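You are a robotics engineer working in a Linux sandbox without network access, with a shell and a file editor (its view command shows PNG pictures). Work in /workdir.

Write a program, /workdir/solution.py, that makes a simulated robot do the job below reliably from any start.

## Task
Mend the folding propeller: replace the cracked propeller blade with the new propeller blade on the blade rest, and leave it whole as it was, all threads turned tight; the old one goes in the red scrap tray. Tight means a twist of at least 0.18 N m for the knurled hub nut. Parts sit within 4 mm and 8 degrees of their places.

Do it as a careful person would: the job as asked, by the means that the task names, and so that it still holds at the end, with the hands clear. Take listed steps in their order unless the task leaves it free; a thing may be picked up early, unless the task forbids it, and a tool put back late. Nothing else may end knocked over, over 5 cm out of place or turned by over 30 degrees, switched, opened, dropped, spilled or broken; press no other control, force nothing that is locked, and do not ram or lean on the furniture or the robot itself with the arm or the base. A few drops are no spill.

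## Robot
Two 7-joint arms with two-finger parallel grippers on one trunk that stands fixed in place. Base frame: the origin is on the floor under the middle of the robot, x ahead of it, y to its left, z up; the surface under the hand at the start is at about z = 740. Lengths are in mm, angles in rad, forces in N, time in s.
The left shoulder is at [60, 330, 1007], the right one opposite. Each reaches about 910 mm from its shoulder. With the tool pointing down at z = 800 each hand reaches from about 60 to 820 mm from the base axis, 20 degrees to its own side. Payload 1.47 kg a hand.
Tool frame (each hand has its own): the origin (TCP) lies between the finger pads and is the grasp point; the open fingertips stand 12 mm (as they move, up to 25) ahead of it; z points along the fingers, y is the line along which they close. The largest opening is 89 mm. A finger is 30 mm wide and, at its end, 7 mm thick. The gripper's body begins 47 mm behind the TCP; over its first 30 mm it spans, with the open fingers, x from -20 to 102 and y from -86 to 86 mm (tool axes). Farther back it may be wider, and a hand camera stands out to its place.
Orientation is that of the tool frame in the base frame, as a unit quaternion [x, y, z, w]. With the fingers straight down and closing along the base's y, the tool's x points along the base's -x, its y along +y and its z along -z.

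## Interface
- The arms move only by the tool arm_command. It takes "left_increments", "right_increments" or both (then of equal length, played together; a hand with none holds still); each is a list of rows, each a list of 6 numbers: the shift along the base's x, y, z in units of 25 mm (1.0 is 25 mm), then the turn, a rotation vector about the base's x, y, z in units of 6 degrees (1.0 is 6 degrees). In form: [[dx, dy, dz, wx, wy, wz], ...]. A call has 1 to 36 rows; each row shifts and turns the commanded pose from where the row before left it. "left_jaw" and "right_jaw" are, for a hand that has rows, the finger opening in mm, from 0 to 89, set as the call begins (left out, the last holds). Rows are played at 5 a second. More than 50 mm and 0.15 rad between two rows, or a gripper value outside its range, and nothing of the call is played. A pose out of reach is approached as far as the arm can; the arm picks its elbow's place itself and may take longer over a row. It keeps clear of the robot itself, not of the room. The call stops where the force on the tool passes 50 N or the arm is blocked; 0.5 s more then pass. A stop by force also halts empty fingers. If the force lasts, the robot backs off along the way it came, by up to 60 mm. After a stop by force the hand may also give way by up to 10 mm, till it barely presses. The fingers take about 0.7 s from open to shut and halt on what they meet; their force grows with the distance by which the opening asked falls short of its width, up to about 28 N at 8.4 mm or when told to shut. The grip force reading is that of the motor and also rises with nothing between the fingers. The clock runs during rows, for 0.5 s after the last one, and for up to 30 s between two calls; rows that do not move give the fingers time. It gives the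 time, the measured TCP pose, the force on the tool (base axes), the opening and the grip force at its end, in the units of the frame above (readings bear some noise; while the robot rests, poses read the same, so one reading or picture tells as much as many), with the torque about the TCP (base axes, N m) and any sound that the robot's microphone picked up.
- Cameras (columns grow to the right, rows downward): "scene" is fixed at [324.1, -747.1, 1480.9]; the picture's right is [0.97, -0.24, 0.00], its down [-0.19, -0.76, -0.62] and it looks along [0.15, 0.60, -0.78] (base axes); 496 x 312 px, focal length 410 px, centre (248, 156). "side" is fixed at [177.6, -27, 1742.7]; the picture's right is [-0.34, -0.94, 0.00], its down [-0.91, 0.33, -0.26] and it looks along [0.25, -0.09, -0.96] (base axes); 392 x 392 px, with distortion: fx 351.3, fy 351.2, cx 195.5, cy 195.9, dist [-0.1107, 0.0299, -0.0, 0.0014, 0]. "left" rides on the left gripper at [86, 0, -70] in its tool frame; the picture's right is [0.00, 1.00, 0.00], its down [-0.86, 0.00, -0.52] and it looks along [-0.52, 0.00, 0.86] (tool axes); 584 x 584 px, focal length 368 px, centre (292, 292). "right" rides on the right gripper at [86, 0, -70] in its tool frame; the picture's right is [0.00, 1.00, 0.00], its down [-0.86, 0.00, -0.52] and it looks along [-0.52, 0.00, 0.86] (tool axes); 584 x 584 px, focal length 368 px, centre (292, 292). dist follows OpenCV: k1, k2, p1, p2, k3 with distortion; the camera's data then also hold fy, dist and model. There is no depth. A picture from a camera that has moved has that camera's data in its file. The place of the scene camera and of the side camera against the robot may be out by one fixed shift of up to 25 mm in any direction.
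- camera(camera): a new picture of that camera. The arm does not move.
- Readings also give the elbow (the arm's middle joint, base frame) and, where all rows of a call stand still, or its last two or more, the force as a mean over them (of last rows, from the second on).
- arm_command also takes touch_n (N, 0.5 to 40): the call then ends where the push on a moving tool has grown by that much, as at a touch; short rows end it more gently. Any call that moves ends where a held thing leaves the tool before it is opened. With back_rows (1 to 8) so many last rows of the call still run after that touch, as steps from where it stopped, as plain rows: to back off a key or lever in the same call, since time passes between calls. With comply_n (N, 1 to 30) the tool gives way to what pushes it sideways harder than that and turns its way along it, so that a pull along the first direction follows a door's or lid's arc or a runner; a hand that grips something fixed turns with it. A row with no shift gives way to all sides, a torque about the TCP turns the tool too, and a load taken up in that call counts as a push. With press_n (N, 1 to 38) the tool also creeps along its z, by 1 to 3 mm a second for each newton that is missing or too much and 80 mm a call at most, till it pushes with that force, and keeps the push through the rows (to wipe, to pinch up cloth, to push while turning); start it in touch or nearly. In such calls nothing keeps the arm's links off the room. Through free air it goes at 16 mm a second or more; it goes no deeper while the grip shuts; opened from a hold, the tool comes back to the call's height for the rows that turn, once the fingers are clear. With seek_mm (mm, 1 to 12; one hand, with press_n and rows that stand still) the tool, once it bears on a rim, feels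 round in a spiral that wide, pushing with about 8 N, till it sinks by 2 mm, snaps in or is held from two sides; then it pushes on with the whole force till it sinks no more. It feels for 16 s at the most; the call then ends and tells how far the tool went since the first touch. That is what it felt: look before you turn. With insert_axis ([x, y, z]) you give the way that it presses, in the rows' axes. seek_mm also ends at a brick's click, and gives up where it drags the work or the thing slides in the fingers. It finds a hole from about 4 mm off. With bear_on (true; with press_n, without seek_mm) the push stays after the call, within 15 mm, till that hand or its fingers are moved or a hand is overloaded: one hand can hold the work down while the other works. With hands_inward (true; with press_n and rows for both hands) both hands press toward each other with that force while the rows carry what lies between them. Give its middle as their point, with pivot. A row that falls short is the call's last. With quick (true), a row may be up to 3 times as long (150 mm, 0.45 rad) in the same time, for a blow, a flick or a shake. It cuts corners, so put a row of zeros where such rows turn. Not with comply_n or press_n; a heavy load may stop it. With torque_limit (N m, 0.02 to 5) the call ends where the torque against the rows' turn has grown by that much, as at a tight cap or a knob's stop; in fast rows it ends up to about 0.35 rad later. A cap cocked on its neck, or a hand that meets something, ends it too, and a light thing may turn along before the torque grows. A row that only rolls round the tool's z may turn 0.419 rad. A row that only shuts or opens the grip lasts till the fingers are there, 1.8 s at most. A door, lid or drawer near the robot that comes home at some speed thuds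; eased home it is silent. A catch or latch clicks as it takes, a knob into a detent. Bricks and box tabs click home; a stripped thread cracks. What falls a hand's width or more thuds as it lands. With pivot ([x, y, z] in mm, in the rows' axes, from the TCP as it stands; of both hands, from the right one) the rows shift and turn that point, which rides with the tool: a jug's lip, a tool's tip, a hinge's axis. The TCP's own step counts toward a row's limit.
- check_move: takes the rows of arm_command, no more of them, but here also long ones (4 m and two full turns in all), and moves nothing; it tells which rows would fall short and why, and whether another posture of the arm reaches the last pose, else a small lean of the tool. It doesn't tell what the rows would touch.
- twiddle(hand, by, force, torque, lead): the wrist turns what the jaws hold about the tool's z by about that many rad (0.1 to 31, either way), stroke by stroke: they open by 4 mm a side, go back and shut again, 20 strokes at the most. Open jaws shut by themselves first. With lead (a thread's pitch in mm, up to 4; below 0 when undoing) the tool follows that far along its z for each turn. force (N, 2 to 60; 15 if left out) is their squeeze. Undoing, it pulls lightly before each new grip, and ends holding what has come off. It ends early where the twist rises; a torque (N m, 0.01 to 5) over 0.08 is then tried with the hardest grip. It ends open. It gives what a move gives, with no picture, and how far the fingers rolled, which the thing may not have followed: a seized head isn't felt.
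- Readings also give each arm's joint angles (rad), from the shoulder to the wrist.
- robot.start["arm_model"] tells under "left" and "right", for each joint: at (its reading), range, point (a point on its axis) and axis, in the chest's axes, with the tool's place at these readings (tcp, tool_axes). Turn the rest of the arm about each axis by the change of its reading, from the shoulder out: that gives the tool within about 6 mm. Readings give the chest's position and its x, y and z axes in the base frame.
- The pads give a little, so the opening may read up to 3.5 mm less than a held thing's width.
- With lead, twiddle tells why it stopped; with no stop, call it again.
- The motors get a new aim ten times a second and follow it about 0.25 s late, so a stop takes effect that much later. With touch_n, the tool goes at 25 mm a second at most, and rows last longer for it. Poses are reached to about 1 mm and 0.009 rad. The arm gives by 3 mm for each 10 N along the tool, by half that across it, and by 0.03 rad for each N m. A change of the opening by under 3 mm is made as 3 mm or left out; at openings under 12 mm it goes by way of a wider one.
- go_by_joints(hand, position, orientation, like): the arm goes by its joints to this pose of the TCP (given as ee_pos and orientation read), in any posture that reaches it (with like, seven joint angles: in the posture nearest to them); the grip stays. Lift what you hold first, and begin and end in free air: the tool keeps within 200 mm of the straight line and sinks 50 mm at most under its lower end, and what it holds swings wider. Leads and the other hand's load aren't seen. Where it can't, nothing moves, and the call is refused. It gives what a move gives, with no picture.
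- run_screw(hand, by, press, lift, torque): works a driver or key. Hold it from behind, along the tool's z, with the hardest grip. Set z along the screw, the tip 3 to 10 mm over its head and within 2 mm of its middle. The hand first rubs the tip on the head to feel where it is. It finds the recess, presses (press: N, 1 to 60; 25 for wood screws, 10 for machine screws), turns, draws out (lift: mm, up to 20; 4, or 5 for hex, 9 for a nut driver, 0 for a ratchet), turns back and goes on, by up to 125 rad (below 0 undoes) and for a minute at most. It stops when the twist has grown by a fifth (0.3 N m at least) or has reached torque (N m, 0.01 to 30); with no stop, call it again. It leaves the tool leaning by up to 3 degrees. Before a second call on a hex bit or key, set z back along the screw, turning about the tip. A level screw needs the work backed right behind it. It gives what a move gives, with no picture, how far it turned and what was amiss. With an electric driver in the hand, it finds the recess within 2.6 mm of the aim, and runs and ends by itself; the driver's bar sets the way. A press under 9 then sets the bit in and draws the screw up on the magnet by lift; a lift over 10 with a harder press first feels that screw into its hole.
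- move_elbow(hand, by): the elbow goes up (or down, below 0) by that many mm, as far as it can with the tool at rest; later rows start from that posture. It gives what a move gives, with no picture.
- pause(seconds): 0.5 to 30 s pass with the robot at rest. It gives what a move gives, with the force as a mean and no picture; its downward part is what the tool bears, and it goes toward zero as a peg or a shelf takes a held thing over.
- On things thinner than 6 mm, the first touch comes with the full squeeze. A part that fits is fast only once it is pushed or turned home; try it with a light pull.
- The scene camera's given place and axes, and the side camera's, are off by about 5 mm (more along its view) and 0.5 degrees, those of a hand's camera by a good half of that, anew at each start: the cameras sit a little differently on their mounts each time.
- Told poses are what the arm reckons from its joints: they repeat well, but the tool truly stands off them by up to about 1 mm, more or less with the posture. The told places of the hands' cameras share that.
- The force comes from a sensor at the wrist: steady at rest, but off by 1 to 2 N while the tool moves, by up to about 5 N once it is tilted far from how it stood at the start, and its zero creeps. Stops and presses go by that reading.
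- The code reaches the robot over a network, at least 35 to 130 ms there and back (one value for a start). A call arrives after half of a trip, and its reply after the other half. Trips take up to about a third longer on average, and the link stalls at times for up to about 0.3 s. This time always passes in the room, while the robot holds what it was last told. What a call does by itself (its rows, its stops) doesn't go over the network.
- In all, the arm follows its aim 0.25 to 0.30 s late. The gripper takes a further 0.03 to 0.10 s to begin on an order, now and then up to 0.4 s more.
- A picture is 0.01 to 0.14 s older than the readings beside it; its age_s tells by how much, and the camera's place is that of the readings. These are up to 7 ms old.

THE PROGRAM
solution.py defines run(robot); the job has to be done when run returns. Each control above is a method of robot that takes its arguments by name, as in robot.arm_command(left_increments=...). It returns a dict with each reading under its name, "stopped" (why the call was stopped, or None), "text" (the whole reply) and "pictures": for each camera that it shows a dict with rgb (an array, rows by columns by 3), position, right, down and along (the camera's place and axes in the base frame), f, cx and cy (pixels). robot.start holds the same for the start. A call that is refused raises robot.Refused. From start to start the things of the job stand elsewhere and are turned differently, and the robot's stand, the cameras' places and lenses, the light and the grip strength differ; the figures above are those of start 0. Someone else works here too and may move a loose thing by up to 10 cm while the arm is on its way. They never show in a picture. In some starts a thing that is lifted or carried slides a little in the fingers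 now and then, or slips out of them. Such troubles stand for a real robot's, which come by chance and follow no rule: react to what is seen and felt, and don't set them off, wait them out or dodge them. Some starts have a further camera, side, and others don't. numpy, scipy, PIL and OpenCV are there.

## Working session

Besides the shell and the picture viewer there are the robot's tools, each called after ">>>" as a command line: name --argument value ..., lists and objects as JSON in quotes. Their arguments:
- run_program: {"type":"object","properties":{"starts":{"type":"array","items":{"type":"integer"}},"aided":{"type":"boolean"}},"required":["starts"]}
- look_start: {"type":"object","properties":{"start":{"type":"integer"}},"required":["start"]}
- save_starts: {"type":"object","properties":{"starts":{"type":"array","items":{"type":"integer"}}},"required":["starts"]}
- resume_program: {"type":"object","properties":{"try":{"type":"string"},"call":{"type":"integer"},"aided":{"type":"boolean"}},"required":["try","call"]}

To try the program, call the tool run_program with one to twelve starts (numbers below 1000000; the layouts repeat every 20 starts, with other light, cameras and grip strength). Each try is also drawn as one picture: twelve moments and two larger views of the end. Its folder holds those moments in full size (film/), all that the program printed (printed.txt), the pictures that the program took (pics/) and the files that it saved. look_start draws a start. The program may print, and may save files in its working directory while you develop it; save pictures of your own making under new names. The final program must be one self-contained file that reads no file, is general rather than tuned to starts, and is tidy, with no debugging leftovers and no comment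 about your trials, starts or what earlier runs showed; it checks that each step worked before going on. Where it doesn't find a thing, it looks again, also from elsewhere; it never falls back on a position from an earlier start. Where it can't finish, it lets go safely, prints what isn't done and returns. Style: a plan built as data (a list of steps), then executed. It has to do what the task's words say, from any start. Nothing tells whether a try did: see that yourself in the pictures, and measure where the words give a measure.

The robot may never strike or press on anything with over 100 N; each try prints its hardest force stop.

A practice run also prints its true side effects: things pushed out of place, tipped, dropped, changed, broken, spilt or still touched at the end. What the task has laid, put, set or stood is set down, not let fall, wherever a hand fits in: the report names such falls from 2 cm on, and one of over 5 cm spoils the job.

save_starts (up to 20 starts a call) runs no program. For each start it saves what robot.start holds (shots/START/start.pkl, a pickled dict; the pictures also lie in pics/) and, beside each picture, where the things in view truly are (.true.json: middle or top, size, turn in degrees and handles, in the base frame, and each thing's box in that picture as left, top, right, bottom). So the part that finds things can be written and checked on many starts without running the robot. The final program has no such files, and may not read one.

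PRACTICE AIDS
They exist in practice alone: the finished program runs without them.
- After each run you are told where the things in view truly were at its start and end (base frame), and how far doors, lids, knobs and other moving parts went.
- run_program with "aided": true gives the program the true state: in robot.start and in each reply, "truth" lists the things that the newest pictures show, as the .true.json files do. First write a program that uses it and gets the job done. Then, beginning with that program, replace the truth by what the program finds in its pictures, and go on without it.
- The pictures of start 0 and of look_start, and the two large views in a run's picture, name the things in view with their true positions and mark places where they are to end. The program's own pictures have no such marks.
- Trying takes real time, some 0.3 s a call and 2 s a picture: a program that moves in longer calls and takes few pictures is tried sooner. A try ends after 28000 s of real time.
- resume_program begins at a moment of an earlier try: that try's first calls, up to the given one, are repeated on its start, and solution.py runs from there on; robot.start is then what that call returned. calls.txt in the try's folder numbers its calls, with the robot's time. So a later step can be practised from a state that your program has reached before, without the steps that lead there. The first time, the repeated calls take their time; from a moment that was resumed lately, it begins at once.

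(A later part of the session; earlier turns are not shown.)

```bash
cd /workdir && cat dev/vis.py
```

```text
"""Mend the folding propeller: swap the cracked blade for the new one and rebuild the hub.

The right arm does the work and its hand camera does all the seeing: wire models of the parts
are fitted to the edges in its pictures. Lengths are in mm and angles in degrees. A pose is a
4 x 4 matrix. A part's frame stands at the middle of its underside (a blade's: under its eye)
with z up and x along it. The hand's frame stands at the TCP with z up the fingers, y along
their closing line and x away from the camera.
"""
import copy
import itertools
from collections import namedtuple
from dataclasses import dataclass

import cv2
import numpy as np
from scipy.spatial.transform import Rotation

TABLE = 740.0
PIN_RADIUS = 27.0                            # from the shaft to each blade's pin
TOOL_TO_HAND = np.diag([-1.0, 1.0, -1.0])


# ---------------------------------------------------------------------------------- poses

def pose(x=0.0, y=0.0, z=0.0, yaw=0.0, pitch=0.0, roll=0.0):
    X = np.eye(4)
    X[:3, :3] = Rotation.from_euler('ZYX', [yaw, pitch, roll], degrees=True).as_matrix()
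    X[:3, 3] = x, y, z
    return X


def moved(X, delta):
    """X shifted by delta[:3] and turned by the rotation vector delta[3:], in its own axes."""
    step = np.eye(4)
    step[:3, :3] = Rotation.from_rotvec(np.radians(delta[3:])).as_matrix()
    step[:3, 3] = delta[:3]
    return X @ step


def apply(X, points):
    return np.asarray(points, float) @ X[:3, :3].T + X[:3, 3]


def inverse(X):
    return np.linalg.inv(X)


def yaw_of(X):
    return np.degrees(np.arctan2(X[1, 0], X[0, 0]))


def tilt_of(X):
    return np.degrees(np.arccos(np.clip(X[2, 2], -1, 1)))


def wrap(angle):
    return (angle + 180) % 360 - 180


def apart(A, B):
    """The horizontal distance between two poses."""
    return np.linalg.norm(A[:2, 3] - B[:2, 3])


def at_height(X, z):
    Y = X.copy()
    Y[2, 3] = z
    return Y


def raised(X, by):
    return at_height(X, X[2, 3] + by)


def levelled(X):
    return pose(*X[:3, 3], yaw_of(X))


def offset(A, B):
    """The delta by which A has to be moved to become B."""
    step = inverse(A) @ B
    return np.r_[step[:3, 3], np.degrees(Rotation.from_matrix(step[:3, :3]).as_rotvec())]


# --------------------------------------------------------------------------------- shapes

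def along(line, count):
    """Evenly spaced points of a polyline, each row with its tangent: x, y, z, tx, ty, tz."""
    line = np.asarray(line, float)
    length = np.r_[0, np.cumsum(np.linalg.norm(np.diff(line, axis=0), axis=1))]

    def at(s):
        return np.stack([np.interp(s, length, column) for column in line.T], axis=1)

    s = (np.arange(count) + 0.5) / count * length[-1]
    tangent = at(s + 0.4) - at(s - 0.4)
    return np.c_[at(s), tangent / np.linalg.norm(tangent, axis=1, keepdims=True)]


def oval(half_x, half_y, radius, z, count):
    """Edge points round a rectangle with rounded corners, anticlockwise."""
    angle = np.radians(np.arange(0.01, 361, 2.5))
    cos, sin = np.cos(angle), np.sin(angle)
    return along(np.c_[radius * cos + np.sign(cos) * (half_x - radius),
                       radius * sin + np.sign(sin) * (half_y - radius), np.full(len(cos), z)], count)


def circle(radius, z, count, x=0.0):
    return oval(radius, radius, radius, z, count) + [x, 0, 0, 0, 0, 0]


def facing(edges, eye, margin=0):
    """Which points of an anticlockwise outline lie on a wall that faces the eye."""
    to_eye = eye - edges[:, :3]
    return to_eye[:, 0] * edges[:, 4] - to_eye[:, 1] * edges[:, 3] > margin


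def unhidden(edges, eye, slabs):
    """The edge points not hidden by slabs, each (half_x, half_y, corner radius, bottom, top)."""
    points, hidden = edges[:, :3], np.zeros(len(edges), bool)
    for half_x, half_y, radius, bottom, top in slabs:
        low = np.maximum(bottom, points[:, 2])
        for share in (0.1, 0.5, 1.0):
            t = (low + share * (top - low) - points[:, 2]) / (eye[2] - points[:, 2])
            crossing = np.abs(points + t[:, None] * (eye - points))[:, :2]
            outside = np.maximum(crossing - [half_x - radius, half_y - radius], 0)
            hidden |= (top > points[:, 2] + 0.5) & (np.hypot(*outside.T) < radius - 0.15)
    return edges[~hidden]


def silhouette(points, eye, count):
    """The outline of a convex body with these surface points, as the eye sees it."""
    ahead = points.mean(0) - eye
    axes = np.linalg.svd(ahead[None])[2]
    seen = (points - eye) @ axes[1:].T / ((points - eye) @ ahead)[:, None]
    hull = cv2.convexHull(np.float32(seen / np.abs(seen).max() * 1000), returnPoints=False)[:, 0]
    return along(points[np.r_[hull, hull[0]]], count)


BASE_TOP = oval(80, 55, 2, 12, 100)
MOTOR = (30, 30, 30, 12, 50)
CLAMP_BOTTOM, CLAMP_TOP = oval(39, 22, 18.6, 0.5, 60), oval(39, 22, 18.6, 7.6, 60)
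CLAMP_PIN_HOLES = np.r_[circle(3.5, 7.8, 12, PIN_RADIUS), circle(3.5, 7.8, 12, -PIN_RADIUS)]
CLAMP_BOSS = np.r_[circle(18.4, 14, 36), circle(3.2, 14, 12)]
NUT_BOTTOM, NUT_TOP = circle(13, 0, 40), np.r_[circle(13, 15, 40), circle(3.25, 15, 20)]
EYE_BOTTOM, EYE_TOP = circle(10.9, 0, 40), np.r_[circle(10.9, 12, 40), circle(3.15, 12, 20)]
CAP_DOME = [circle(22 * np.cos(a) ** 1.17, 22.2 + 25.3 * np.sin(a), 60)
            for a in np.radians(np.arange(0, 90, 4))]
CAP_SKIN = np.concatenate([circle(22, 0, 60)] + CAP_DOME)[:, :3]
TRAY_SKIN = np.r_[oval(119, 49.5, 10, 3, 200), oval(119.5, 50, 10, 29, 200)][:, :3]
# Sections of a blade: distance from the pin, half the width, rise of the leading edge.
AIRFOIL = np.array([[12, 6.6, 0.2], [24, 8, 0.6], [38, 11.2, 1.9], [52, 14.4, 4.3], [66, 15.5, 5.3],
                    [85, 15.4, 5.1], [115, 13.1, 3.5], [147, 10, 1.8], [160, 7.4, 1.1], [170, 2.7, 0.3]])
BLADE_RIM = np.r_[AIRFOIL * [1, -1, -1], AIRFOIL[::-1]] + [0, 0, 6]
BLADE_LINES = np.concatenate(
    [along(BLADE_RIM, 100)]
    + [along([[s, -w, 6.8 - w / 6], [s, w, 6.8 + w / 6]], 5)                 # the white stripes
       for s, w in ((147.1, 8), (153.9, 7), (158.5, 6), (165, 4))])


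def base_edges(eye):
    """The stand's foot. Its near walls mirror the table, so only the far edges are sharp."""
    return unhidden(BASE_TOP[~facing(BASE_TOP, eye, 15)], eye, [MOTOR])


def whole_stand_edges(eye):
    clamp = np.r_[CLAMP_TOP, CLAMP_PIN_HOLES] + [0, 0, 70, 0, 0, 0]
    cap = [(22, 22, 22, 78, 108), (18, 18, 18, 108, 118), (11, 11, 11, 118, 125)]
    return unhidden(np.r_[base_edges(eye), clamp], eye, cap)


def clamp_edges(eye):
    edges = np.r_[CLAMP_BOTTOM[facing(CLAMP_BOTTOM, eye)], CLAMP_TOP, CLAMP_PIN_HOLES, CLAMP_BOSS]
    return unhidden(edges, eye, [(18.4, 18.4, 18.4, 8, 14)])


def nut_edges(eye):
    return np.r_[NUT_BOTTOM[facing(NUT_BOTTOM, eye)], NUT_TOP]


def blade_edges(eye):
    if eye[2] < 6:                           # a blade looks the same from both its faces
        flip, shift = np.array([1, -1, -1] * 2), np.array([0, 0, 12, 0, 0, 0])
        return blade_edges(eye * flip[:3] + shift[:3]) * flip + shift
    bottom = EYE_BOTTOM[facing(EYE_BOTTOM, eye) & (EYE_BOTTOM[:, 0] < 7)]
    return np.r_[bottom, EYE_TOP, unhidden(BLADE_LINES, eye, [(11, 11, 11, 0, 12)])]


class Shape:
    """How a thing looks: its edges from a given eye point, its colour and its plan view."""

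    def __init__(self, edges, colour, plan, level, yaws, cell):
        self.edges, self.colour = edges, colour
        self.plan = plan[:, :2]              # its outline from above
        self.level = level                   # the height at which that outline shows
        self.yaws, self.cell = yaws, cell    # the steps of a search for it


HALF_TURN, FULL_TURN = np.arange(0, 180, 5), np.arange(0, 360, 4)
BASE = Shape(base_edges, 'blue', BASE_TOP, 12, HALF_TURN, 3)
WHOLE_STAND = Shape(whole_stand_edges, 'blue', BASE_TOP, 12, HALF_TURN, 3)
TRAY = Shape(lambda eye: silhouette(TRAY_SKIN, eye, 120), 'red', TRAY_SKIN[200:], 24, HALF_TURN, 4)
CAP = Shape(lambda eye: silhouette(CAP_SKIN, eye, 120), 'orange', CAP_SKIN[:60], 21, [0], 2)
CLAMP = Shape(clamp_edges, 'gold', CLAMP_TOP, 7, HALF_TURN[::2], 2)
NUT = Shape(nut_edges, 'grey', NUT_TOP[:40], 15, [0], 1)
BLADE = Shape(blade_edges, 'grey', np.r_[BLADE_RIM, EYE_TOP[5:35, :3]], 8, FULL_TURN, 2)


# ------------------------------------------------------------------------------- pictures

def fingertips(opening):
    """How far the fingertips stand under the TCP."""
    return np.interp(opening, [44, 60, 89], [25, 22, 13])


class View:
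    """A picture of the hand camera, with the hand's pose and opening when it was taken."""

    def __init__(self, picture, hand, opening, mount, tint=None):
        self.rgb = np.asarray(picture['rgb'])[..., :3].astype(np.float32)
        self.focal, self.centre = picture['f'], np.array([picture['cx'], picture['cy']]) - 0.5
        told = np.eye(4)
        told[:3, :3] = Rotation.from_matrix(
            np.c_[picture['right'], picture['down'], picture['along']]).as_matrix()
        told[:3, 3] = picture['position']
        self.camera, self.hand, self.opening = moved(told, mount), hand, opening
        upper = self.rgb[:int(0.6 * len(self.rgb)):2, ::2].reshape(-1, 3)
        pale = (upper.min(1) >= 0.65 * upper.max(1)) & (upper.sum(1) >= np.percentile(upper.sum(1), 40))
        white = np.median(upper[pale] if pale.any() else upper, axis=0) + 1     # the table's colour
        self.tint = white / white[1] if tint is None else tint
        self.white = self.tint * white[1]
        smooth = cv2.GaussianBlur(self.rgb / white[1], (0, 0), 0.8)
        self.slope = [cv2.Sobel(smooth, cv2.CV_32F, 1 - k, k, scale=1 / 8) for k in (0, 1)]

    def remounted(self, shift):
        other = copy.copy(self)
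        other.camera = moved(self.camera, shift)
        return other

    def project(self, points):
        q = apply(inverse(self.camera), points)
        return self.focal * q[:, :2] / np.maximum(q[:, 2:], 1) + self.centre

    def shows(self, points):
        """Which points lie in the picture and are not behind the fingers."""
        u, v = self.project(points).T
        rows, columns = self.rgb.shape[:2]
        inside = (u > 4) & (u < columns - 5) & (v > 4) & (v < rows - 22)
        eye = apply(inverse(self.hand), self.camera[:3, 3])
        ray = apply(inverse(self.hand), points) - eye
        t = np.minimum((15 - eye[0]) / np.maximum(ray[:, 0], 1e-6),
                       (eye[2] + fingertips(self.opening) + 1) / np.maximum(-ray[:, 2], 1e-6))
        end = eye + np.minimum(t, 1)[:, None] * ray
        return inside & ~((end[:, 0] > -16.5) & (np.abs(end[:, 1]) > self.opening / 2 - 1))

    def faces(self, X):
        """Whether the camera looks at the top or the underside of a thing at this pose."""
        eye = apply(inverse(X), self.camera[:3, 3])
        return abs(eye[2]) > 0.45 * np.linalg.norm(eye)

    def sharpness(self, pixels, normals, offsets):
        """The strength of edges across the normals, at these offsets from the pixels."""
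        where = np.float32(pixels[:, None] + offsets[None, :, None] * normals[:, None])
        du, dv = (cv2.remap(s, where[..., 0], where[..., 1], cv2.INTER_LINEAR) for s in self.slope)
        nu, nv = normals[:, 0, None, None], normals[:, 1, None, None]
        across, lengthwise = du * nu + dv * nv, dv * nu - du * nv
        return np.maximum(np.linalg.norm(across, axis=2) - 0.7 * np.linalg.norm(lengthwise, axis=2), 0)

    def sample(self, grid):
        """The colours at a grid of points, as shares of the table's, and which of them are seen."""
        points = grid.reshape(-1, 3)
        where = np.float32(self.project(points)).reshape(*grid.shape[:2], 2)
        rgb = cv2.remap(cv2.GaussianBlur(self.rgb, (0, 0), 0.7), where[..., 0], where[..., 1],
                        cv2.INTER_LINEAR, borderMode=cv2.BORDER_REPLICATE)
        return np.float32((rgb + 8) / (self.white + 8)), self.shows(points).reshape(grid.shape[:2])

    def share(self, colour, points):
        """The share of the points in view that have this colour."""
        rgb, seen = self.sample(np.asarray(points)[None])
        return (coloured(rgb, colour) & seen).sum() / max(seen.sum(), 1)


def coloured(rgb, colour):
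    light = np.log(rgb[..., 1])
    red, blue = np.log(rgb[..., 0]) - light, np.log(rgb[..., 2]) - light
    return {'blue': (blue > 0.11) & (red < -0.02) & (light < -0.5),
            'red': (red > 0.5) & (blue > -0.33 * red),
            'orange': (red > 0.43) & (red < 0.95) & (blue < -0.38 * red),
            'gold': (red > 0.05) & (red < 0.48) & (blue < -0.55),
            'grey': (abs(red) < 0.12) & (abs(blue + 0.1) < 0.21) & (light < -0.15) & (light > -1.1),
            'table': (abs(red) < 0.08) & (abs(blue + 0.06) < 0.14) & (light > -0.65)}[colour]


def plane_grid(x_range, y_range, z, cell):
    x, y = np.meshgrid(np.arange(*x_range, cell), np.arange(*y_range, cell))
    return np.dstack([x, y, np.full(x.shape, z)]).astype(float)


def edge_field(rgb):
    """Edge strength from 0 to 1, as a vector at twice the angle of the edge's normal."""
    smooth = cv2.GaussianBlur(rgb, (0, 0), 0.7)
    dx, dy = (cv2.Sobel(smooth, cv2.CV_32F, 1 - k, k, scale=1 / 8) for k in (0, 1))
    energy = (dx * dx + dy * dy).sum(2)
    field = np.dstack([(dx * dx - dy * dy).sum(2), 2 * (dx * dy).sum(2)])
    return field / (energy + 0.002)[..., None]


def match_edges(shape, X, view, reach):
    """Pair the shape's edge points with the picture's edges up to reach pixels away.

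    Returns the edge points in view, their places in the camera's frame, their normals in the picture,
    the distances to the edges found, and those edges' strength from 0 to 1.
    """
    edges = shape.edges(apply(inverse(X), view.camera[:3, 3]))
    edges = edges[view.shows(apply(X, edges[:, :3]))]
    if len(edges) < 5:
        return None
    points = apply(X, edges[:, :3])
    pixels = view.project(points)
    tangent = view.project(apply(X, edges[:, :3] + 0.2 * edges[:, 3:])) - pixels
    normals = tangent[:, ::-1] * [1, -1] / (np.linalg.norm(tangent, axis=1, keepdims=True) + 1e-9)
    offsets = np.arange(-reach - 1, reach + 1.1, 0.5)
    profile = view.sharpness(pixels, normals, offsets)
    middle = profile[:, 2:-2]
    strength = middle / (middle + 0.02) * (middle >= profile[:, 1:-3]) * (middle > profile[:, 3:-1])
    row, best = np.arange(len(edges)), (strength * np.exp(-0.5 * (offsets[2:-2] / reach) ** 2)).argmax(1)
    before, peak, after = (profile[row, best + k] for k in (0, 2, 4))
    fraction = np.clip(0.5 * (before - after) / np.minimum(before - 2 * peak + after, -1e-6), -0.5, 0.5)
    return (edges, apply(inverse(view.camera), points), normals, offsets[best + 2] + fraction,
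            strength[row, best])


def adjust(shape, views, guess, spreads, start, reach):
    """Least squares on the edges. Returns how far the shape and the camera are off their guesses.

    Both are given as shifts and turns in their own axes, twelve numbers in all. The spreads say
    how far each number is expected to go; a spread of 0 holds it fixed.
    """
    spreads, delta = np.array(spreads, float), np.array(start, float)
    free = spreads > 0
    for r in [r for r in (16, 13, 10, 7, 5, 4, 3) if r <= reach] + [2, 2, 1.5, 1.5]:
        X = moved(guess, delta[:6])
        normal = np.diag(spreads[free] ** -2)
        pull = -normal @ delta[free]
        for view in views:
            view = view.remounted(delta[6:])
            matches = match_edges(shape, X, view, r)
            if matches is None:
                continue
            edges, q, normals, miss, strength = matches
            push = view.focal / q[:, 2:] * np.c_[normals, -(normals * q[:, :2]).sum(1) / q[:, 2]]
            own = push @ (inverse(view.camera) @ X)[:3, :3]
            J = np.c_[own, np.radians(np.cross(edges[:, :3], own)), -push, -np.radians(np.cross(q, push))][:, free]
            weight = strength ** 2 / (1 + (2 * miss / r) ** 2) / max(0.6, 0.3 * r) ** 2
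            normal += J.T @ (weight[:, None] * J)
            pull += J.T @ (weight * miss)
        delta[free] += np.linalg.solve(normal, pull)
    return delta


def fit(shape, views, guess, spread, rounds=1, needed=0.6):
    """The shape's pose near guess that suits the views best, and the support for it.

    Each of the rounds tries again from starts all round the best pose so far.
    """
    spreads = np.r_[spread, np.zeros(6)]

    def attempt(start):
        delta = adjust(shape, views, guess, spreads, start, 10)
        return np.mean([support(shape, moved(guess, delta[:6]), view, needed) for view in views]), delta

    score, delta = attempt(np.zeros(12))
    for _ in range(rounds):
        if score > 0.85:
            break
        steps = [sign * 1.5 * step for step in np.diag(spreads)[spreads > 1] for sign in (1, -1)]
        score, delta = max([(score, delta)] + [attempt(delta + step) for step in steps], key=lambda a: a[0])
    return moved(guess, delta[:6]), score


def support(shape, X, view, needed=0.6):
    """From 0 to 1: how well the picture's edges bear out the shape at this pose.

    Lengthwise and crosswise edges count alike, and each kind is marked down where less than the
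    needed share of it is in view.
    """
    matches = match_edges(shape, X, view, 2)
    if matches is None:
        return 0.0
    seen, _, _, miss, strength = matches
    borne_out = np.minimum(1.6 * strength, 1) * np.exp(-miss ** 2 / 2)
    every = shape.edges(apply(inverse(X), view.camera[:3, 3]))
    kinds = [[(abs(edges[:, 3]) > abs(edges[:, 4])) == lengthwise for edges in (seen, every)]
             for lengthwise in (True, False)]
    return float(np.mean([borne_out[some].sum() / max(some.sum(), needed * whole.sum(), 1)
                          for some, whole in kinds]))


def flat(points, z):
    return np.c_[points[:, :2], np.full(len(points), z)]


def colour_share(shape, X, view):
    """How much of the shape's inside has its colour."""
    middle = shape.plan.mean(0)
    inside = np.concatenate([middle + k * (shape.plan - middle) for k in (0.6, 0.8)])
    return view.share(shape.colour, apply(X, flat(inside, shape.level)))


def candidates(shape, view, z, count=4):
    """The likeliest level poses of the shape round the hand, standing at height z."""
    middle, radius = view.hand[:2, 3], 40 + 0.85 * (view.hand[2, 3] - TABLE)
    cell, centre = shape.cell, (shape.plan.max(0) + shape.plan.min(0)) / 2
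    half = int(np.linalg.norm(shape.plan - centre, axis=1).max() / cell) + 6
    span = radius + half * cell + np.linalg.norm(centre)
    grid = plane_grid(middle[0] + np.array([-span, span]), middle[1] + np.array([-span, span]),
                      z + shape.level, cell)
    rgb, seen = view.sample(grid)
    layers = np.float32(np.dstack([edge_field(rgb), coloured(rgb, shape.colour)]) * seen[..., None])
    layers = cv2.GaussianBlur(layers, (0, 0), 0.8)
    edges = shape.edges(np.array([0.01, 0.02, 1e4]))
    best, best_yaw = np.full(grid.shape[:2], -1.0), np.zeros(grid.shape[:2])
    for yaw in shape.yaws:
        turn = pose(yaw=yaw)[:2, :2]
        body = np.zeros((2 * half + 1,) * 2, np.float32)
        cv2.fillPoly(body, [np.int32(np.round((shape.plan - centre) @ turn.T / cell)) + half], 1)
        fringe = cv2.dilate(body, np.ones((9, 9))) - body
        template = np.zeros(body.shape + (3,), np.float32)
        template[..., 2] = 0.6 * (body / body.sum() - 0.7 * fringe / fringe.sum())
        column, row = np.int32(np.round((edges[:, :2] - centre) @ turn.T / cell)).T + half
        angle = 2 * (np.arctan2(edges[:, 4], edges[:, 3]) + np.radians(yaw + 90))
        np.add.at(template, (row, column), np.c_[np.cos(angle), np.sin(angle), 0 * angle] / len(edges))
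        score = cv2.matchTemplate(layers, template, cv2.TM_CCORR)
        score = np.pad(score, half, constant_values=-1)
        best_yaw[score > best] = yaw
        best = np.maximum(best, score)
    found = []
    while len(found) < count and best.max() > 0.15:
        row, column = np.unravel_index(best.argmax(), best.shape)
        found.append(pose(*grid[row, column, :2], z, best_yaw[row, column]) @ pose(*-centre))
        cv2.circle(best, (int(column), int(row)), max(half // 3, 4), -1.0, -1)
    return found


def tumbles(shape, view):
    """Rough poses of the shape in the view: lying on the table, or higher up, aslant or on edge."""
    eye = view.camera[:3, 3]

    def lifted(point, by):
        return point + (eye - point) * by / (eye[2] - point[2])

    if shape is not BLADE:
        return [pose(*lifted(X[:3, 3], by), yaw_of(X)) for z in (TABLE + 15, TABLE + 75)
                for X in candidates(shape, view, z) for by in (-15, 0, 15, 30)]
    poses = []
    for X, rises in itertools.product(candidates(shape, view, TABLE + 4),
                                      ((0, 0), (12, 0), (0, 25), (35, 0), (65, 0), (55, 45))):
        root, tip = map(lifted, apply(X, [[0, 0, 6], [170, 0, 6]]), rises)
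        dx, dy, dz = tip - root
        yaw, pitch = np.degrees(np.arctan2([dy, -dz], [dx, np.hypot(dx, dy)]))
        poses += [pose(*(root + tip) / 2, yaw, pitch, roll) @ pose(-85, 0, -6) for roll in (0, -45, 45, 90)]
    return poses


class TableMap:
    """How far each place on the table is from the nearest thing or edge, as the views show it."""
    CELL, X_RANGE, Y_RANGE = 4, (100, 900), (-780, 500)

    def __init__(self, views):
        self.grid = plane_grid(self.X_RANGE, self.Y_RANGE, TABLE, self.CELL)
        taken, known = np.zeros(self.grid.shape[:2], bool), np.zeros(self.grid.shape[:2], bool)
        for view in views:
            rgb, seen = view.sample(self.grid)
            smooth = np.linalg.norm(edge_field(rgb), axis=2) < 0.55
            taken |= seen & ~(smooth & coloured(rgb, 'table'))
            known |= seen
        _, labels, stats, _ = cv2.connectedComponentsWithStats(np.uint8(taken | ~known))
        free = (labels == 0) | (stats[labels, cv2.CC_STAT_AREA] < 8)
        self.room = self.CELL * cv2.distanceTransform(np.pad(np.uint8(free), 1), cv2.DIST_L2, 5)[1:-1, 1:-1]

    def clearance(self, points):
        cells = np.int32(np.round((points[..., :2] - self.grid[0, 0, :2]) / self.CELL))
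        return self.room[np.clip(cells[..., 1], 0, len(self.room) - 1),
                         np.clip(cells[..., 0], 0, self.room.shape[1] - 1)]
```

```bash
cd /workdir && sed -n 335,492p dev/ctl.py
```

```text
        self.old = blade('cracked blade', pose(PIN_RADIUS, 0, 58), cracked=True)
        self.new = blade('new blade', pose(PIN_RADIUS, 0, 58))
        self.other = blade('other blade', pose(-PIN_RADIUS, 0, 58, 180))
        self.parts = [self.cap, self.nut, self.clamp, self.old, self.other, self.new]
        self.stand = self.tray = self.table = None
        self.overviews = []
        self.used_spots = []

    # Finding things

    def look_both_ways(self, x, y):
        """Two views of a place from opposite sides."""
        vantages = [within_reach(pose(max(x, 330), y, 1040, yaw)) for yaw in (90, -90)]
        return [self.arm.glance_from(H) for H in sorted(vantages, key=lambda H: abs(self.arm.turn_to(H)))]

    def search(self):
        """Pairs of views: first of the place under the hand, then of all the table."""
        return (self.look_both_ways(*spot) for spot in [self.arm.aim[:2, 3]] + SEARCH_SPOTS)

    def locate(self, name, shape, yaw, views=()):
        """Spot the stand or the tray in one of the views, or search for it, and measure it from over it."""
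        def spot(view):
            fits = [fit(shape, [view], X, [8, 8, 0, 0, 0, 4], rounds=0) for X in candidates(shape, view, TABLE)]
            fits = [(X, score) for X, score in fits if score > 0.55 and colour_share(shape, X, view) > 0.35]
            return turned_like(max(fits, key=lambda f: f[1])[0], yaw) if fits else None

        for view in itertools.chain(views, itertools.chain.from_iterable(self.search())):
            place = spot(view)
            if place is not None:
                place = spot(self.arm.glance_from(place @ pose(-40, 0, 300)))
            if place is not None:
                return place
        raise Trouble(f'the {name} is nowhere to be seen')

    def remeasure_stand(self):
        """The stand's place, seen from beside it so that nothing in the fingers can hide it."""
        stand = self.stand
        for _ in range(3):
            x, y = stand[:2, 3]
            views = self.look_both_ways(x + np.copysign(110, 450 - x), y)
            stand, score = fit(BASE, views, stand, [4, 4, 0, 0, 0, 3], 2)
            if score > SEEN:
                return stand
            stand = self.locate('motor stand', BASE, yaw_of(self.stand), views)
        raise Trouble('the motor stand is not to be made out')

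    def check_stand(self, view):
        """Make sure that the stand is where it was, or follow it. Returns how it has moved."""
        stand, score = fit(BASE, [view], self.stand, [3, 3, 0, 0, 0, 2], needed=0.4)
        if score < 0.45 or np.abs(offset(self.stand, stand)).max() > 1.5:
            stand = self.remeasure_stand()
        if np.abs(offset(self.stand, stand)).max() <= 1.5:
            return np.eye(4)
        shift = stand @ inverse(self.stand)
        for part in self.parts:
            if part.place is not None and self.on_hub(part.place):
                part.place = shift @ part.place
        self.stand = stand
        return shift

    def could_be(self, part, X):
        """Whether the part could lie like this: only the stand props it up high, and only the hub on edge."""
        rim = apply(X, flat(part.shape.plan, 6))
        propped = np.linalg.norm(rim[:, :2] - self.stand[:2, 3], axis=1).min() < 70
        low = rim[:, 2].min() < TABLE + 25 and rim[:, 2].max() < TABLE + 60
        twins = [other.place for other in self.parts if other is not part and other.shape is part.shape]
        return ((low or propped) and (abs(X[2, 2]) > 0.6 or self.on_hub(X))
                and all(twin is None or np.linalg.norm(X[:3, 3] - twin[:3, 3]) > 20 for twin in twins))

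    def sightings(self, part, views):
        """The places at which the views agree in showing the part, with their support; the best first."""
        spread = [5, 5, 6, 12, 8, 0 if part.is_round else 5]

        def credible(X):                     # seen edge-on, a blade looks like any straight line
            return self.could_be(part, X) and any(
                part.matches(view, X) and (view.faces(X) or self.on_hub(X)) for view in views)

        def best(guesses, rounds, count):
            fits = sorted((fit(part.shape, views, X, spread, rounds) for X in guesses), key=lambda f: -f[1])
            return [(X, score) for X, score in fits if credible(X)][:count]

        guesses = [X for view in views for X in tumbles(part.shape, view) if self.could_be(part, X)]
        rough = best(guesses, rounds=0, count=4)
        return [(X, score) for X, score in best([X for X, _ in rough], rounds=2, count=2) if score > 0.55]

    def plan_grip(self, part, place):
        """Choose the hold on the part at this place for which the hand has room. Returns the hand's pose."""
        obstacles = self.obstacles(part)

        def merit(hold):
            H = part.hand_at(place, hold)
            room = 0 if self.on_axis(part, place) else (
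                min(gap(H, hand_boxes(hold), obstacles), 8)
                + 0.3 * min(self.table.clearance(apply(H, outline(BODY))).min(), 10))
            suits_seat = part.is_round or workable(part.hand_at(self.stand @ part.seat, hold))
            misses = sum(other.along == hold.along and (other.turn - hold.turn) % 180 == 0 for other in part.missed)
            return (room + 5 * suits_seat + 100 * workable(H) - 0.02 * abs(hold.turn) - 12 * hold.spare
                    - 9 * misses - 5 * part.missed.count(hold))

        part.hold = max(part.holds, key=merit)
        return part.hand_at(place, part.hold)

    def look_closely(self, part, lead):
        """Look for the part from just over the lead. Returns whether it is there."""
        for _ in range(3):
            view = self.arm.look_from(raised(self.plan_grip(part, lead), HOVER), part.opening)
            if self.on_hub(lead):
                lead = self.check_stand(view) @ lead
            spread = [4, 4, 3]
            if self.on_axis(part, lead):
                lead, spread = pose(*(self.stand @ part.seat)[:2, 3], lead[2, 3], yaw_of(lead)), [0.2, 0.2, 3]
            lead, score = fit(part.shape, [view], lead, np.r_[spread, part.lying], 2, needed=0.4)
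            if score < SEEN or not part.matches(view, lead):
                return False
            part.place = lead
            if np.abs(offset(view.hand, raised(self.plan_grip(part, lead), HOVER))).max() < 8:
                return True
        return False

    def find(self, part):
        """Measure the part's place, searching for it if it is not where it was thought to be."""
        yaw = yaw_of(self.arm.aim @ part.grip if part.place is None else part.place)
        known = [] if part.place is None else [part.place]
        sighted = (X for views in self.search() for X, _ in self.sightings(part, views))
        for lead in itertools.chain(sighted, known) if part.missed else itertools.chain(known, sighted):
            if self.look_closely(part, lead if part.shape is BLADE else turned_like(lead, yaw)):
                return
        raise Trouble(f'the {part.name} is nowhere to be seen')

    def measure_grip(self, part, view):
        """See how the part sits in the fingers. It may have slid, and a blade may have sagged."""
        fits = []
        for sag in (0, 12, 24, 36, 48) if part.shape is BLADE else (0,):
            guess = view.hand @ part.grip @ pose(pitch=sag)
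            fits.append(fit(part.shape, [view], guess, np.r_[3, 1, 3, part.swaying], 3, 0.45))
            if fits[-1][1] > 0.7:
                break
        X, score = max(fits, key=lambda f: f[1])
        if score < 0.5:
            raise Trouble(f'the {part.name} is not to be made out in the fingers')
        part.grip = inverse(view.hand) @ X

    def obstacles(self, but):
        """Points on top of all things whose places are known, but for one part."""
        tops = [part.tops() for part in self.parts if part is not but and part.place is not None]
        return np.concatenate(tops + [apply(self.stand, STAND_TOPS), apply(self.tray, TRAY_RIM)])

    # Where a part has got to

    def on_hub(self, place):
        return apart(place, self.stand) < 50 and place[2, 3] > TABLE + 50

    def on_axis(self, part, place):
        """Whether a part at this place sits upright on its own shaft or pin."""
        return self.on_hub(place) and apart(place, self.stand @ part.seat) < 3 and tilt_of(place) < 12

    def is_on(self, part):
        low = part.place[2, 3] < TABLE + part.seat[2, 3] + part.home
```

```bash
cd /workdir && cat dev/lg.sh dev/hook.py dev/drophook.py; dev/lg.sh runs/026_start79 'new blade slipped' 120 200
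```

```text
#!/bin/bash
# lg.sh run pattern lines
grep -v 'FIT [A-Z]* <gen\|look<look\|look<take' $1/log.txt | awk -v p="$2" '$0~p{f=1} f' | sed 's/stopped in row [0-9]* (right hand)://; s/; the commanded.*//; s/  */ /g' | cut -c1-${4:-170} | head -${3:-50}


# ---- development logging
import pickle as _pk, sys as _sys, time as _time, builtins as _b, traceback as _tb
_LOG = open('log.txt', 'w'); np.set_printoptions(precision=2, suppress=True, linewidth=200)
def _log(*a): _LOG.write(' '.join(str(x) for x in a) + '\n'); _LOG.flush()
def print(*a): _log('PRINT', *a); _b.print(*a)
def _e6(X): return np.r_[X[:3, 3], Rotation.from_matrix(X[:3, :3]).as_euler('ZYX', degrees=True)[::-1]].round(1)
_N = {id(v): k for k, v in list(globals().items()) if isinstance(v, Shape)}
_S = dict(n=0, pic=0, truth=None)
_call = Arm.call
def _c(self, control, **a):
    _S['n'] += 1; self.reading['stopped'] = None
    try: return _call(self, control, **a)
    finally:
        r = self.reading; f = _sys._getframe(1); names = []
        while f and f.f_code.co_name != 'carry_out':
            if not f.f_code.co_name.startswith('_') and f.f_code.co_name != 'play': names.append(f.f_code.co_name)
            f = f.f_back
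        known = ('t:', 'left_', 'right_', 'chest', 'left joints', 'right joints', 'stops so', 'stopped', 'truth')
        extra = ' | '.join(l for l in r['text'].split('\n') if l and not l.startswith(known))[:300] if control != 'camera' else ''
        _log(f"{_S['n']:3d} {'<'.join(names[:4]):44s} t={r['t']:.0f} {_e6(self.hand)} F={r['right_contact_force']} w={r['right_width']} j3={r['right_joint angles'][2]:.1f} j7={np.degrees(r['right_joint angles'][6]):.0f}", (r.get('stopped') or '')[:130], extra)
Arm.call = _c
_look = Arm.look
def _l(self):
    v = _look(self); _S['pic'] += 1; v.n = _S['pic']; p = dict(self.reading['pictures']['right'])
    p.update(truth=self.reading.get('truth'), right_pos=self.reading['right_ee_pos'], right_quat=self.reading['right_orientation'], right_width=self.opening, mount=self.mount, tint=self.tint)
    _S['truth'] = p['truth']
    _pk.dump(p, open(f'v_{v.n:03d}.pkl', 'wb')); _log('    PIC', v.n); return v
Arm.look = _l
_fit = fit
def fit(shape, views, guess, spread, rounds=1, needed=0.6):
    X, s = _fit(shape, views, guess, spread, rounds, needed); who = _sys._getframe(1); nm = who.f_code.co_name
    _log(f'    FIT {_N[id(shape)]} {nm} pic{views[0].n} s={s:.2f} col={colour_share(shape, X, views[0]):.2f} X={_e6(X)} d={offset(guess, X).round(1)}'); return X, s
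_mg = Job.measure_grip
def _m(self, part, view): _mg(self, part, view); _log('    GRIP', part.name, _e6(part.grip))
Job.measure_grip = _m
_co = carry_out
def carry_out(job, step):
    t = _time.process_time(); _log('==', step.words); ok = _co(job, step)
    _log('== done', ok, f'cpu {_time.process_time() - t:.1f}', *(('mount', job.arm.mount, 'stand', _e6(job.stand)) if 'find the prop' in step.words and ok else ())); return ok
_run = run
def run(robot):
    try: _run(robot)
    except Exception: _log(_tb.format_exc()); raise

# ---- development: let go of things on purpose, to exercise the recovery
_D = dict(part=None, left=None, rng=None, done={})
_play = Arm.play
def _p(self, rows, side='right', **o):
    if _D['rng'] is None: _D['rng'] = np.random.default_rng(int(self.robot.start['pictures']['right']['rgb'].sum()) % 100000)
    if self.held is not _D['part']:
        _D['part'], _D['left'] = self.held, None
        if self.held:
            n = _D['done'].get(self.held.name, 0); rng = _D['rng']
            if rng.random() < _CHANCE.get(self.held.name, 0) and n < 1:
                _D['left'] = rng.uniform(25, 130) if rng.random() < 0.7 else rng.uniform(130, 400)
    if _D['left'] is not None:
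        d = np.cumsum(25 * np.linalg.norm(np.array(rows)[:, :3], axis=1))
        if d[-1] < _D['left']: _D['left'] -= d[-1]
        else:
            k = int(np.argmax(d >= _D['left'])); _D['left'] = None; name = self.held.name
            _D['done'][name] = 1
            if k:
                st = _play(self, rows[:k], side, **o)
                if st: return st
            _log('DROP', name, _e6(self.hand)); _b.print('DROP', name, _e6(self.hand)[:3])
            _play(self, rows[k:k + 2] + [STILL], side, right_jaw=self.opening + 7)
            _play(self, [STILL] * 3, side, right_jaw=0)
            return 'x'
    return _play(self, rows, side, **o)
Arm.play = _p
_CHANCE = {'spinner cap': 0.3, 'hub nut': 0.3, 'blade clamp': 0.3, 'cracked blade': 0.8, 'new blade': 0.4}
PRINT While trying to put the new blade on its pin: the new blade slipped out of the fingers.
126 move<rise<withdraw<recover t=445 [ 446.1 -335.2 915.3 0. 0.2 -72.6] F=[0.6, 0.5, 0.0] w=0.0 j3=2.1 j7=-87 
127 move<withdraw<recover t=446 [ 446. -334.9 1000.4 0.1 -0.1 -72.5] F=[0.7, 0.2, 0.2] w=88.8 j3=2.2 j7=-86 
128 swing_to<recover t=450 [ 429.4 -335.8 1100.1 -0.1 -0.2 -90.2] F=[0.7, 0.4, 0.1] w=88.8 j3=-0.1 j7=-89 
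129 move<travel<look_from<glance_from t=451 [ 429.5 -335.9 1100. 0.2 0.4 -89.7] F=[0.6, 0.2, 0.3] w=88.8 j3=-0.1 j7=-89 
130 feel<travel<look_from<glance_from t=454 [ 430.1 -335.9 1040.1 0.2 0.4 -89.7] F=[0.7, 0.5, 0.3] w=88.8 j3=-0.1 j7=-89 
 PIC 27
132 move<travel<look_from<glance_from t=460 [ 430.2 -335.6 1040.4 0.1 0.2 90.2] F=[0.5, 0.3, 0.3] w=88.8 j3=0.3 j7=83 
 PIC 28
134 move<travel<look_from<look_closely t=471 [ 470.4 -413.6 915.4 0. 0.2 -71.9] F=[0.9, 0.2, 0.7] w=47.2 j3=-0.2 j7=-119 
135 feel<travel<look_from<look_closely t=476 [ 470.4 -413.9 819.2 0. 0.2 -72. ] F=[0.5, 0.3, 0.4] w=47.2 j3=-0.2 j7=-121 
 PIC 29
 FIT BLADE look_closely pic29 s=0.94 col=0.93 X=[ 446.1 -336. 749.7 -2.2 1.7 -72. ] d=[ 0. 0.2 2.3 1.5 0.6 -0. ]
137 move<travel<reach_for<take t=477 [ 470. -412.8 819.5 0. 0.2 -72. ] F=[0.6, 0.1, 0.4] w=47.2 j3=-0.2 j7=-120 
138 feel<reach_for<take<bring t=480 [ 471.5 -413.3 770.9 -0.2 0. -72.2] F=[-0.7, 1.3, 6.1] w=48.3 j3=-0.2 j7=-122 the force on the tool changed by as much as was asked
139 move<reach_for<take<bring t=481 [ 471.6 -413.1 772.4 -0.2 0. -72.2] F=[0.6, 0.0, 0.3] w=46.8 j3=-0.2 j7=-122 
140 set_opening<take<bring t=482 [ 474.2 -413.3 779.2 -0.2 -0.1 -72.2] F=[0.3, 0.9, 11.8] w=19.5 j3=-0.2 j7=-121 
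141 feel<take<bring t=485 [ 472. -413. 799.2 0. 0.2 -72. ] F=[0.5, -0.5, 3.8] w=2.3 j3=-0.2 j7=-122 
142 move<rise<take<bring t=488 [ 471.3 -413.4 915.5 0. 0. -72.2] F=[0.3, 0.6, 0.0] w=2.3 j3=-0.2 j7=-118 
143 move<travel<lay<set_aside t=490 [ 675.8 -456.4 914.5 0.2 0.1 -84.2] F=[0.5, 0.1, -0.4] w=2.3 j3=-0.2 j7=-111 
144 feel<travel<lay<set_aside t=496 [ 678. -457. 792.1 0.5 0.5 -84.2] F=[0.5, 0.0, 0.9] w=2.3 j3=-0.1 j7=-111 the force on the tool changed by as much as was asked
PRINT While trying to put the new blade on its pin: something is in the way of the hand.
145 move<rise<travel<lay t=499 [ 677.6 -456.8 915.7 0.5 0.5 -84.2] F=[0.5, 0.4, 0.0] w=2.3 j3=-0.1 j7=-110 
146 move<travel<lay<set_aside t=501 [ 665.6 -384.3 915.2 0.4 0.4 -114.3] F=[0.4, 0.3, -0.1] w=2.3 j3=-0.2 j7=-74 
147 feel<travel<lay<set_aside t=507 [ 667.2 -384.7 792.9 0.4 0.7 -114.3] F=[-1.1, 0.2, 6.3] w=2.3 j3=-0.2 j7=-76 
148 feel<lay<set_aside<recover t=508 [ 666.7 -384.9 792.6 0.7 0.6 -114.3] F=[0.6, 0.7, 0.7] w=2.3 j3=-0.2 j7=-76 the force on the tool changed by as much as was asked
PRINT While trying to put the new blade on its pin: something lies where the new blade was to go.
149 move<rise<travel<lay t=511 [ 665.4 -384.3 915.3 0.3 0.3 -114.3] F=[0.6, 0.1, 0.0] w=2.3 j3=-0.2 j7=-74 
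150 move<travel<lay<set_aside t=513 [ 431.1 -384.4 914.4 0.3 0.3 -114.3] F=[0.6, 0.1, -0.3] w=2.3 j3=-0.2 j7=-71 
151 move<travel<lay<set_aside t=518 [ 431. -228.3 914.7 0.1 0.2 95.6] F=[0.4, 0.1, -0.4] w=2.3 j3=0.4 j7=95 
152 move<travel<lay<set_aside t=520 [ 688.7 -228.2 914.8 -0.1 0.1 95.5] F=[0.4, 0.0, 0.0] w=2.3 j3=0.3 j7=99 
153 feel<travel<lay<set_aside t=527 [ 692.3 -229.4 796.7 -0.7 -0. 95.5] F=[0.4, 0.1, 0.7] w=2.1 j3=0.2 j7=100 the force on the tool changed by as much as was asked
PRINT While trying to put the new blade on its pin: something is in the way of the hand.
154 move<rise<travel<lay t=529 [ 692.7 -228.9 915.3 -0.7 -0. 95.5] F=[0.6, 0.1, 0.2] w=2.1 j3=0.2 j7=98 
PRINT While trying to put the new blade on its pin: the hand fell short.
155 move<travel<lay<set_aside t=533 [ 399.7 -564.3 915.6 0.3 0.1 95.5] F=[0.6, 0.1, 0.3] w=2.1 j3=-0.1 j7=51 
156 feel<travel<lay<set_aside t=539 [ 400.2 -564.8 789. 0.2 -0.1 95.6] F=[0.2, 0.1, 3.4] w=2.1 j3=-0.1 j7=49 
157 feel<lay<set_aside<recover t=540 [ 400.1 -565. 789. 0.2 0.1 95.5] F=[0.8, 0.3, 1.2] w=2.1 j3=-0.1 j7=49 the force on the tool changed by as much as was asked
PRINT While trying to put the new blade on its pin: something lies where the new blade was to go.
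158 move<rise<travel<lay t=543 [ 399.5 -564.8 914.9 0.2 0.1 95.5] F=[0.4, 0.2, 0.1] w=2.1 j3=-0.1 j7=51 
159 move<travel<lay<set_aside t=544 [ 430.2 -564.6 915. 0.1 -0.2 95.7] F=[0.5, 0.3, 0.3] w=1.7 j3=-0.1 j7=52 
160 move<travel<lay<set_aside t=548 [ 429.7 -720.9 914.8 0.1 0.1 5.6] F=[0.5, 0.2, 0.3] w=0.8 j3=-0.3 j7=124 
PRINT While trying to put the new blade on its pin: the new blade slipped out of the fingers.
161 move<travel<look_from<glance_from t=551 [ 429.9 -720.5 1040.5 -0.2 0.1 89.8] F=[0.5, 0.2, 0.5] w=88.8 j3=-0.2 j7=42 
 PIC 30
163 move<travel<look_from<glance_from t=556 [ 430.1 -720.7 1040.3 -0.1 0.1 -89.8] F=[0.5, 0.2, 0.6] w=88.8 j3=0.0 j7=-136 
 PIC 31
165 move<travel<look_from<look_closely t=569 [ 468.8 -794.4 929.6 2.3 8.3 98.7] F=[0.7, 1.6, -0.4] w=39.3 j3=-0.3 j7=32 the force on the tool passed its limit at 53 N (the readings are from after the 
PRINT While trying to put the new blade on its pin: the hand was stopped ( the force on the tool passed its limit at 53 N (the readings are from after the stop)
== done False cpu 15.0
== take the hand clear
166 move<withdraw t=570 [ 473.9 -779.1 986.2 -0.4 -2.3 98.4] F=[-1.7, 25.7, -13.7] w=88.8 j3=-0.3 j7=29 
PRINT While trying to take the hand clear: the hand fell short.
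167 move<withdraw t=571 [ 474.3 -783.6 1005.4 0. 0.5 98.8] F=[-0.7, 20.4, -8.8] w=88.8 j3=-0.3 j7=29 
PRINT While trying to take the hand clear: the hand fell short.
168 move<withdraw t=572 [ 474.8 -783.6 1005.4 -0.2 0.6 98.6] F=[0.2, 20.2, -8.6] w=88.8 j3=-0.3 j7=29 
== done True cpu 0.0
PRINT Not done: put the new blade on its pin; set the new blade straight; set the other blade straight; put the blade clamp back; put the hub nut back and tighten it; snap the spinner cap back on.
```

```bash
cd /workdir && dev/lg.sh runs/026_start79 '== put the new blade' 16 200; cat dev/u0.py; python dev/u0.py runs/026_start79 26 27 28 29 30 31; ls runs/026_start79 runs/026_start79/film
```

```text
== put the new blade on its pin
118 move<rise<travel<look_from t=426 [ 449. 216.5 915.9 0.2 0.1 -100.1] F=[0.3, 0.6, 0.3] w=38.9 j3=2.5 j7=-38 
119 move<travel<look_from<look_closely t=430 [ 445.5 -335.7 915.5 0.1 0.1 -73. ] F=[0.7, 0.8, 0.2] w=38.9 j3=2.1 j7=-86 
120 feel<travel<look_from<look_closely t=435 [ 446.2 -336.1 830.5 0. 0. -72.5] F=[0.6, 0.3, 0.2] w=38.9 j3=1.7 j7=-93 
 PIC 26
 FIT BLADE look_closely pic26 s=0.95 col=1.00 X=[ 445.8 -335.9 750. -2.4 1.6 -72.7] d=[-0. 0.3 0.8 0.4 0. -0. ]
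122 move<travel<reach_for<take t=436 [ 446.2 -336.1 830.6 0. 0. -72.5] F=[0.7, 0.4, 0.3] w=38.9 j3=1.7 j7=-93 
123 feel<reach_for<take<bring t=439 [ 445.9 -335.6 776.2 0. 0.2 -72.6] F=[0.4, 0.4, 0.2] w=38.9 j3=1.1 j7=-86 
124 set_opening<take<bring t=440 [ 445.9 -335.7 776.2 0. 0.2 -72.6] F=[0.5, 0.3, 0.4] w=22.1 j3=1.1 j7=-86 
125 feel<take<bring t=442 [ 446.2 -334.8 792.7 0. 0. -72.5] F=[0.8, 0.5, 0.3] w=0.0 j3=1.3 j7=-91 the held thing left the tool
PRINT While trying to put the new blade on its pin: the new blade slipped out of the fingers.
126 move<rise<withdraw<recover t=445 [ 446.1 -335.2 915.3 0. 0.2 -72.6] F=[0.6, 0.5, 0.0] w=0.0 j3=2.1 j7=-87 
127 move<withdraw<recover t=446 [ 446. -334.9 1000.4 0.1 -0.1 -72.5] F=[0.7, 0.2, 0.2] w=88.8 j3=2.2 j7=-86 
128 swing_to<recover t=450 [ 429.4 -335.8 1100.1 -0.1 -0.2 -90.2] F=[0.7, 0.4, 0.1] w=88.8 j3=-0.1 j7=-89 
129 move<travel<look_from<glance_from t=451 [ 429.5 -335.9 1100. 0.2 0.4 -89.7] F=[0.6, 0.2, 0.3] w=88.8 j3=-0.1 j7=-89 
130 feel<travel<look_from<glance_from t=454 [ 430.1 -335.9 1040.1 0.2 0.4 -89.7] F=[0.7, 0.5, 0.3] w=88.8 j3=-0.1 j7=-89 
import sys,pickle,glob,os,time; sys.path.insert(0,'dev')
exec(open('/workdir/dev/vis.py').read()+open('/workdir/dev/ctl.py').read())
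np.set_printoptions(precision=2,suppress=True,linewidth=200)
def load(d,n,mount=None):
    f=f'{d}/v_{n:03d}.pkl'; p=pickle.load(open(f,'rb')); H=np.eye(4); H[:3,:3]=Rotation.from_quat(p['right_quat']).as_matrix()@TOOL_TO_HAND; H[:3,3]=p['right_pos']
    v=View(p,H,p['right_width'],p['mount'] if mount is None else mount,p['tint']); v.truth=p.get('truth'); v.name=f; v.mount=p['mount']; return v
def e6(X): return np.r_[X[:3,3],Rotation.from_matrix(X[:3,:3]).as_euler('ZYX',degrees=True)[::-1]]
def X6(x,y,z,r,p,yw): return pose(x,y,z,yw)@moved(np.eye(4),[0,0,0,0,p,0])@moved(np.eye(4),[0,0,0,r,0,0])
def draw(v,shape,X,S=450,txt=''):
    m=match_edges(shape,X,v,2)
    if m is None: return cv2.resize(v.rgb[...,::-1].astype(np.uint8),(S,S))
    uv=v.project(apply(X,m[0][:,:3])); c=(uv.min(0)+uv.max(0))/2; r=(uv.max(0)-uv.min(0)).max()/2+12
    k=S/(2*r); M=np.array([[k,0,-k*(c[0]-r)],[0,k,-k*(c[1]-r)]])
    im=cv2.warpAffine(v.rgb[...,::-1].astype(np.uint8),M,(S,S),flags=cv2.INTER_CUBIC)
    for p,d,w in zip(uv,m[3],m[4]): cv2.circle(im,tuple(int(round(a)) for a in (M[:,:2]@p+M[:,2])),1,(0,255,0) if w>.3 and abs(d)<1 else (255,0,255),-1)
    cv2.putText(im,v.name[9:-4]+' '+txt,(2,14),0,0.45,(0,255,255),1); return im
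def sheet(T,n,out='/tmp/m.png'):
    T=list(T)
    while len(T)%n: T.append(T[0]*0)
    cv2.imwrite(out,np.vstack([np.hstack(T[i:i+n]) for i in range(0,len(T),n)]))
def show(items,n=4,S=440):
    T=[]
    for d,k in items:
        v=load(d,k); im=cv2.resize(v.rgb[...,::-1].astype(np.uint8),(S,S),interpolation=cv2.INTER_AREA); cv2.putText(im,v.name[9:-4],(2,14),0,0.5,(0,255,255),1); T.append(im)
    sheet(T,n)
if __name__=='__main__':
    d=glob.glob(f'runs/*{sys.argv[1]}')[-1] if not os.path.isdir(sys.argv[1]) else sys.argv[1]
    ks=[int(a) for a in sys.argv[2:]]; show([(d,k) for k in ks],min(4,len(ks)),584 if len(ks)<4 else 440)
runs/026_start79:
calls.txt
film
film.png
log.txt
pics
printed.txt
solution.py
v_001.pkl
v_002.pkl
v_003.pkl
v_004.pkl
v_005.pkl
v_006.pkl
v_007.pkl
v_008.pkl
v_009.pkl
v_010.pkl
v_011.pkl
v_012.pkl
v_013.pkl
v_014.pkl
v_015.pkl
v_016.pkl
v_017.pkl
v_018.pkl
v_019.pkl
v_020.pkl
v_021.pkl
v_022.pkl
v_023.pkl
v_024.pkl
v_025.pkl
v_026.pkl
v_027.pkl
v_028.pkl
v_029.pkl
v_030.pkl
v_031.pkl

runs/026_start79/film:
00_0s.png
01_19s.png
02_37s.png
03_53s.png
04_80s.png
05_97s.png
06_113s.png
07_264s.png
08_352s.png
09_415s.png
10_496s.png
11_572s.png
```

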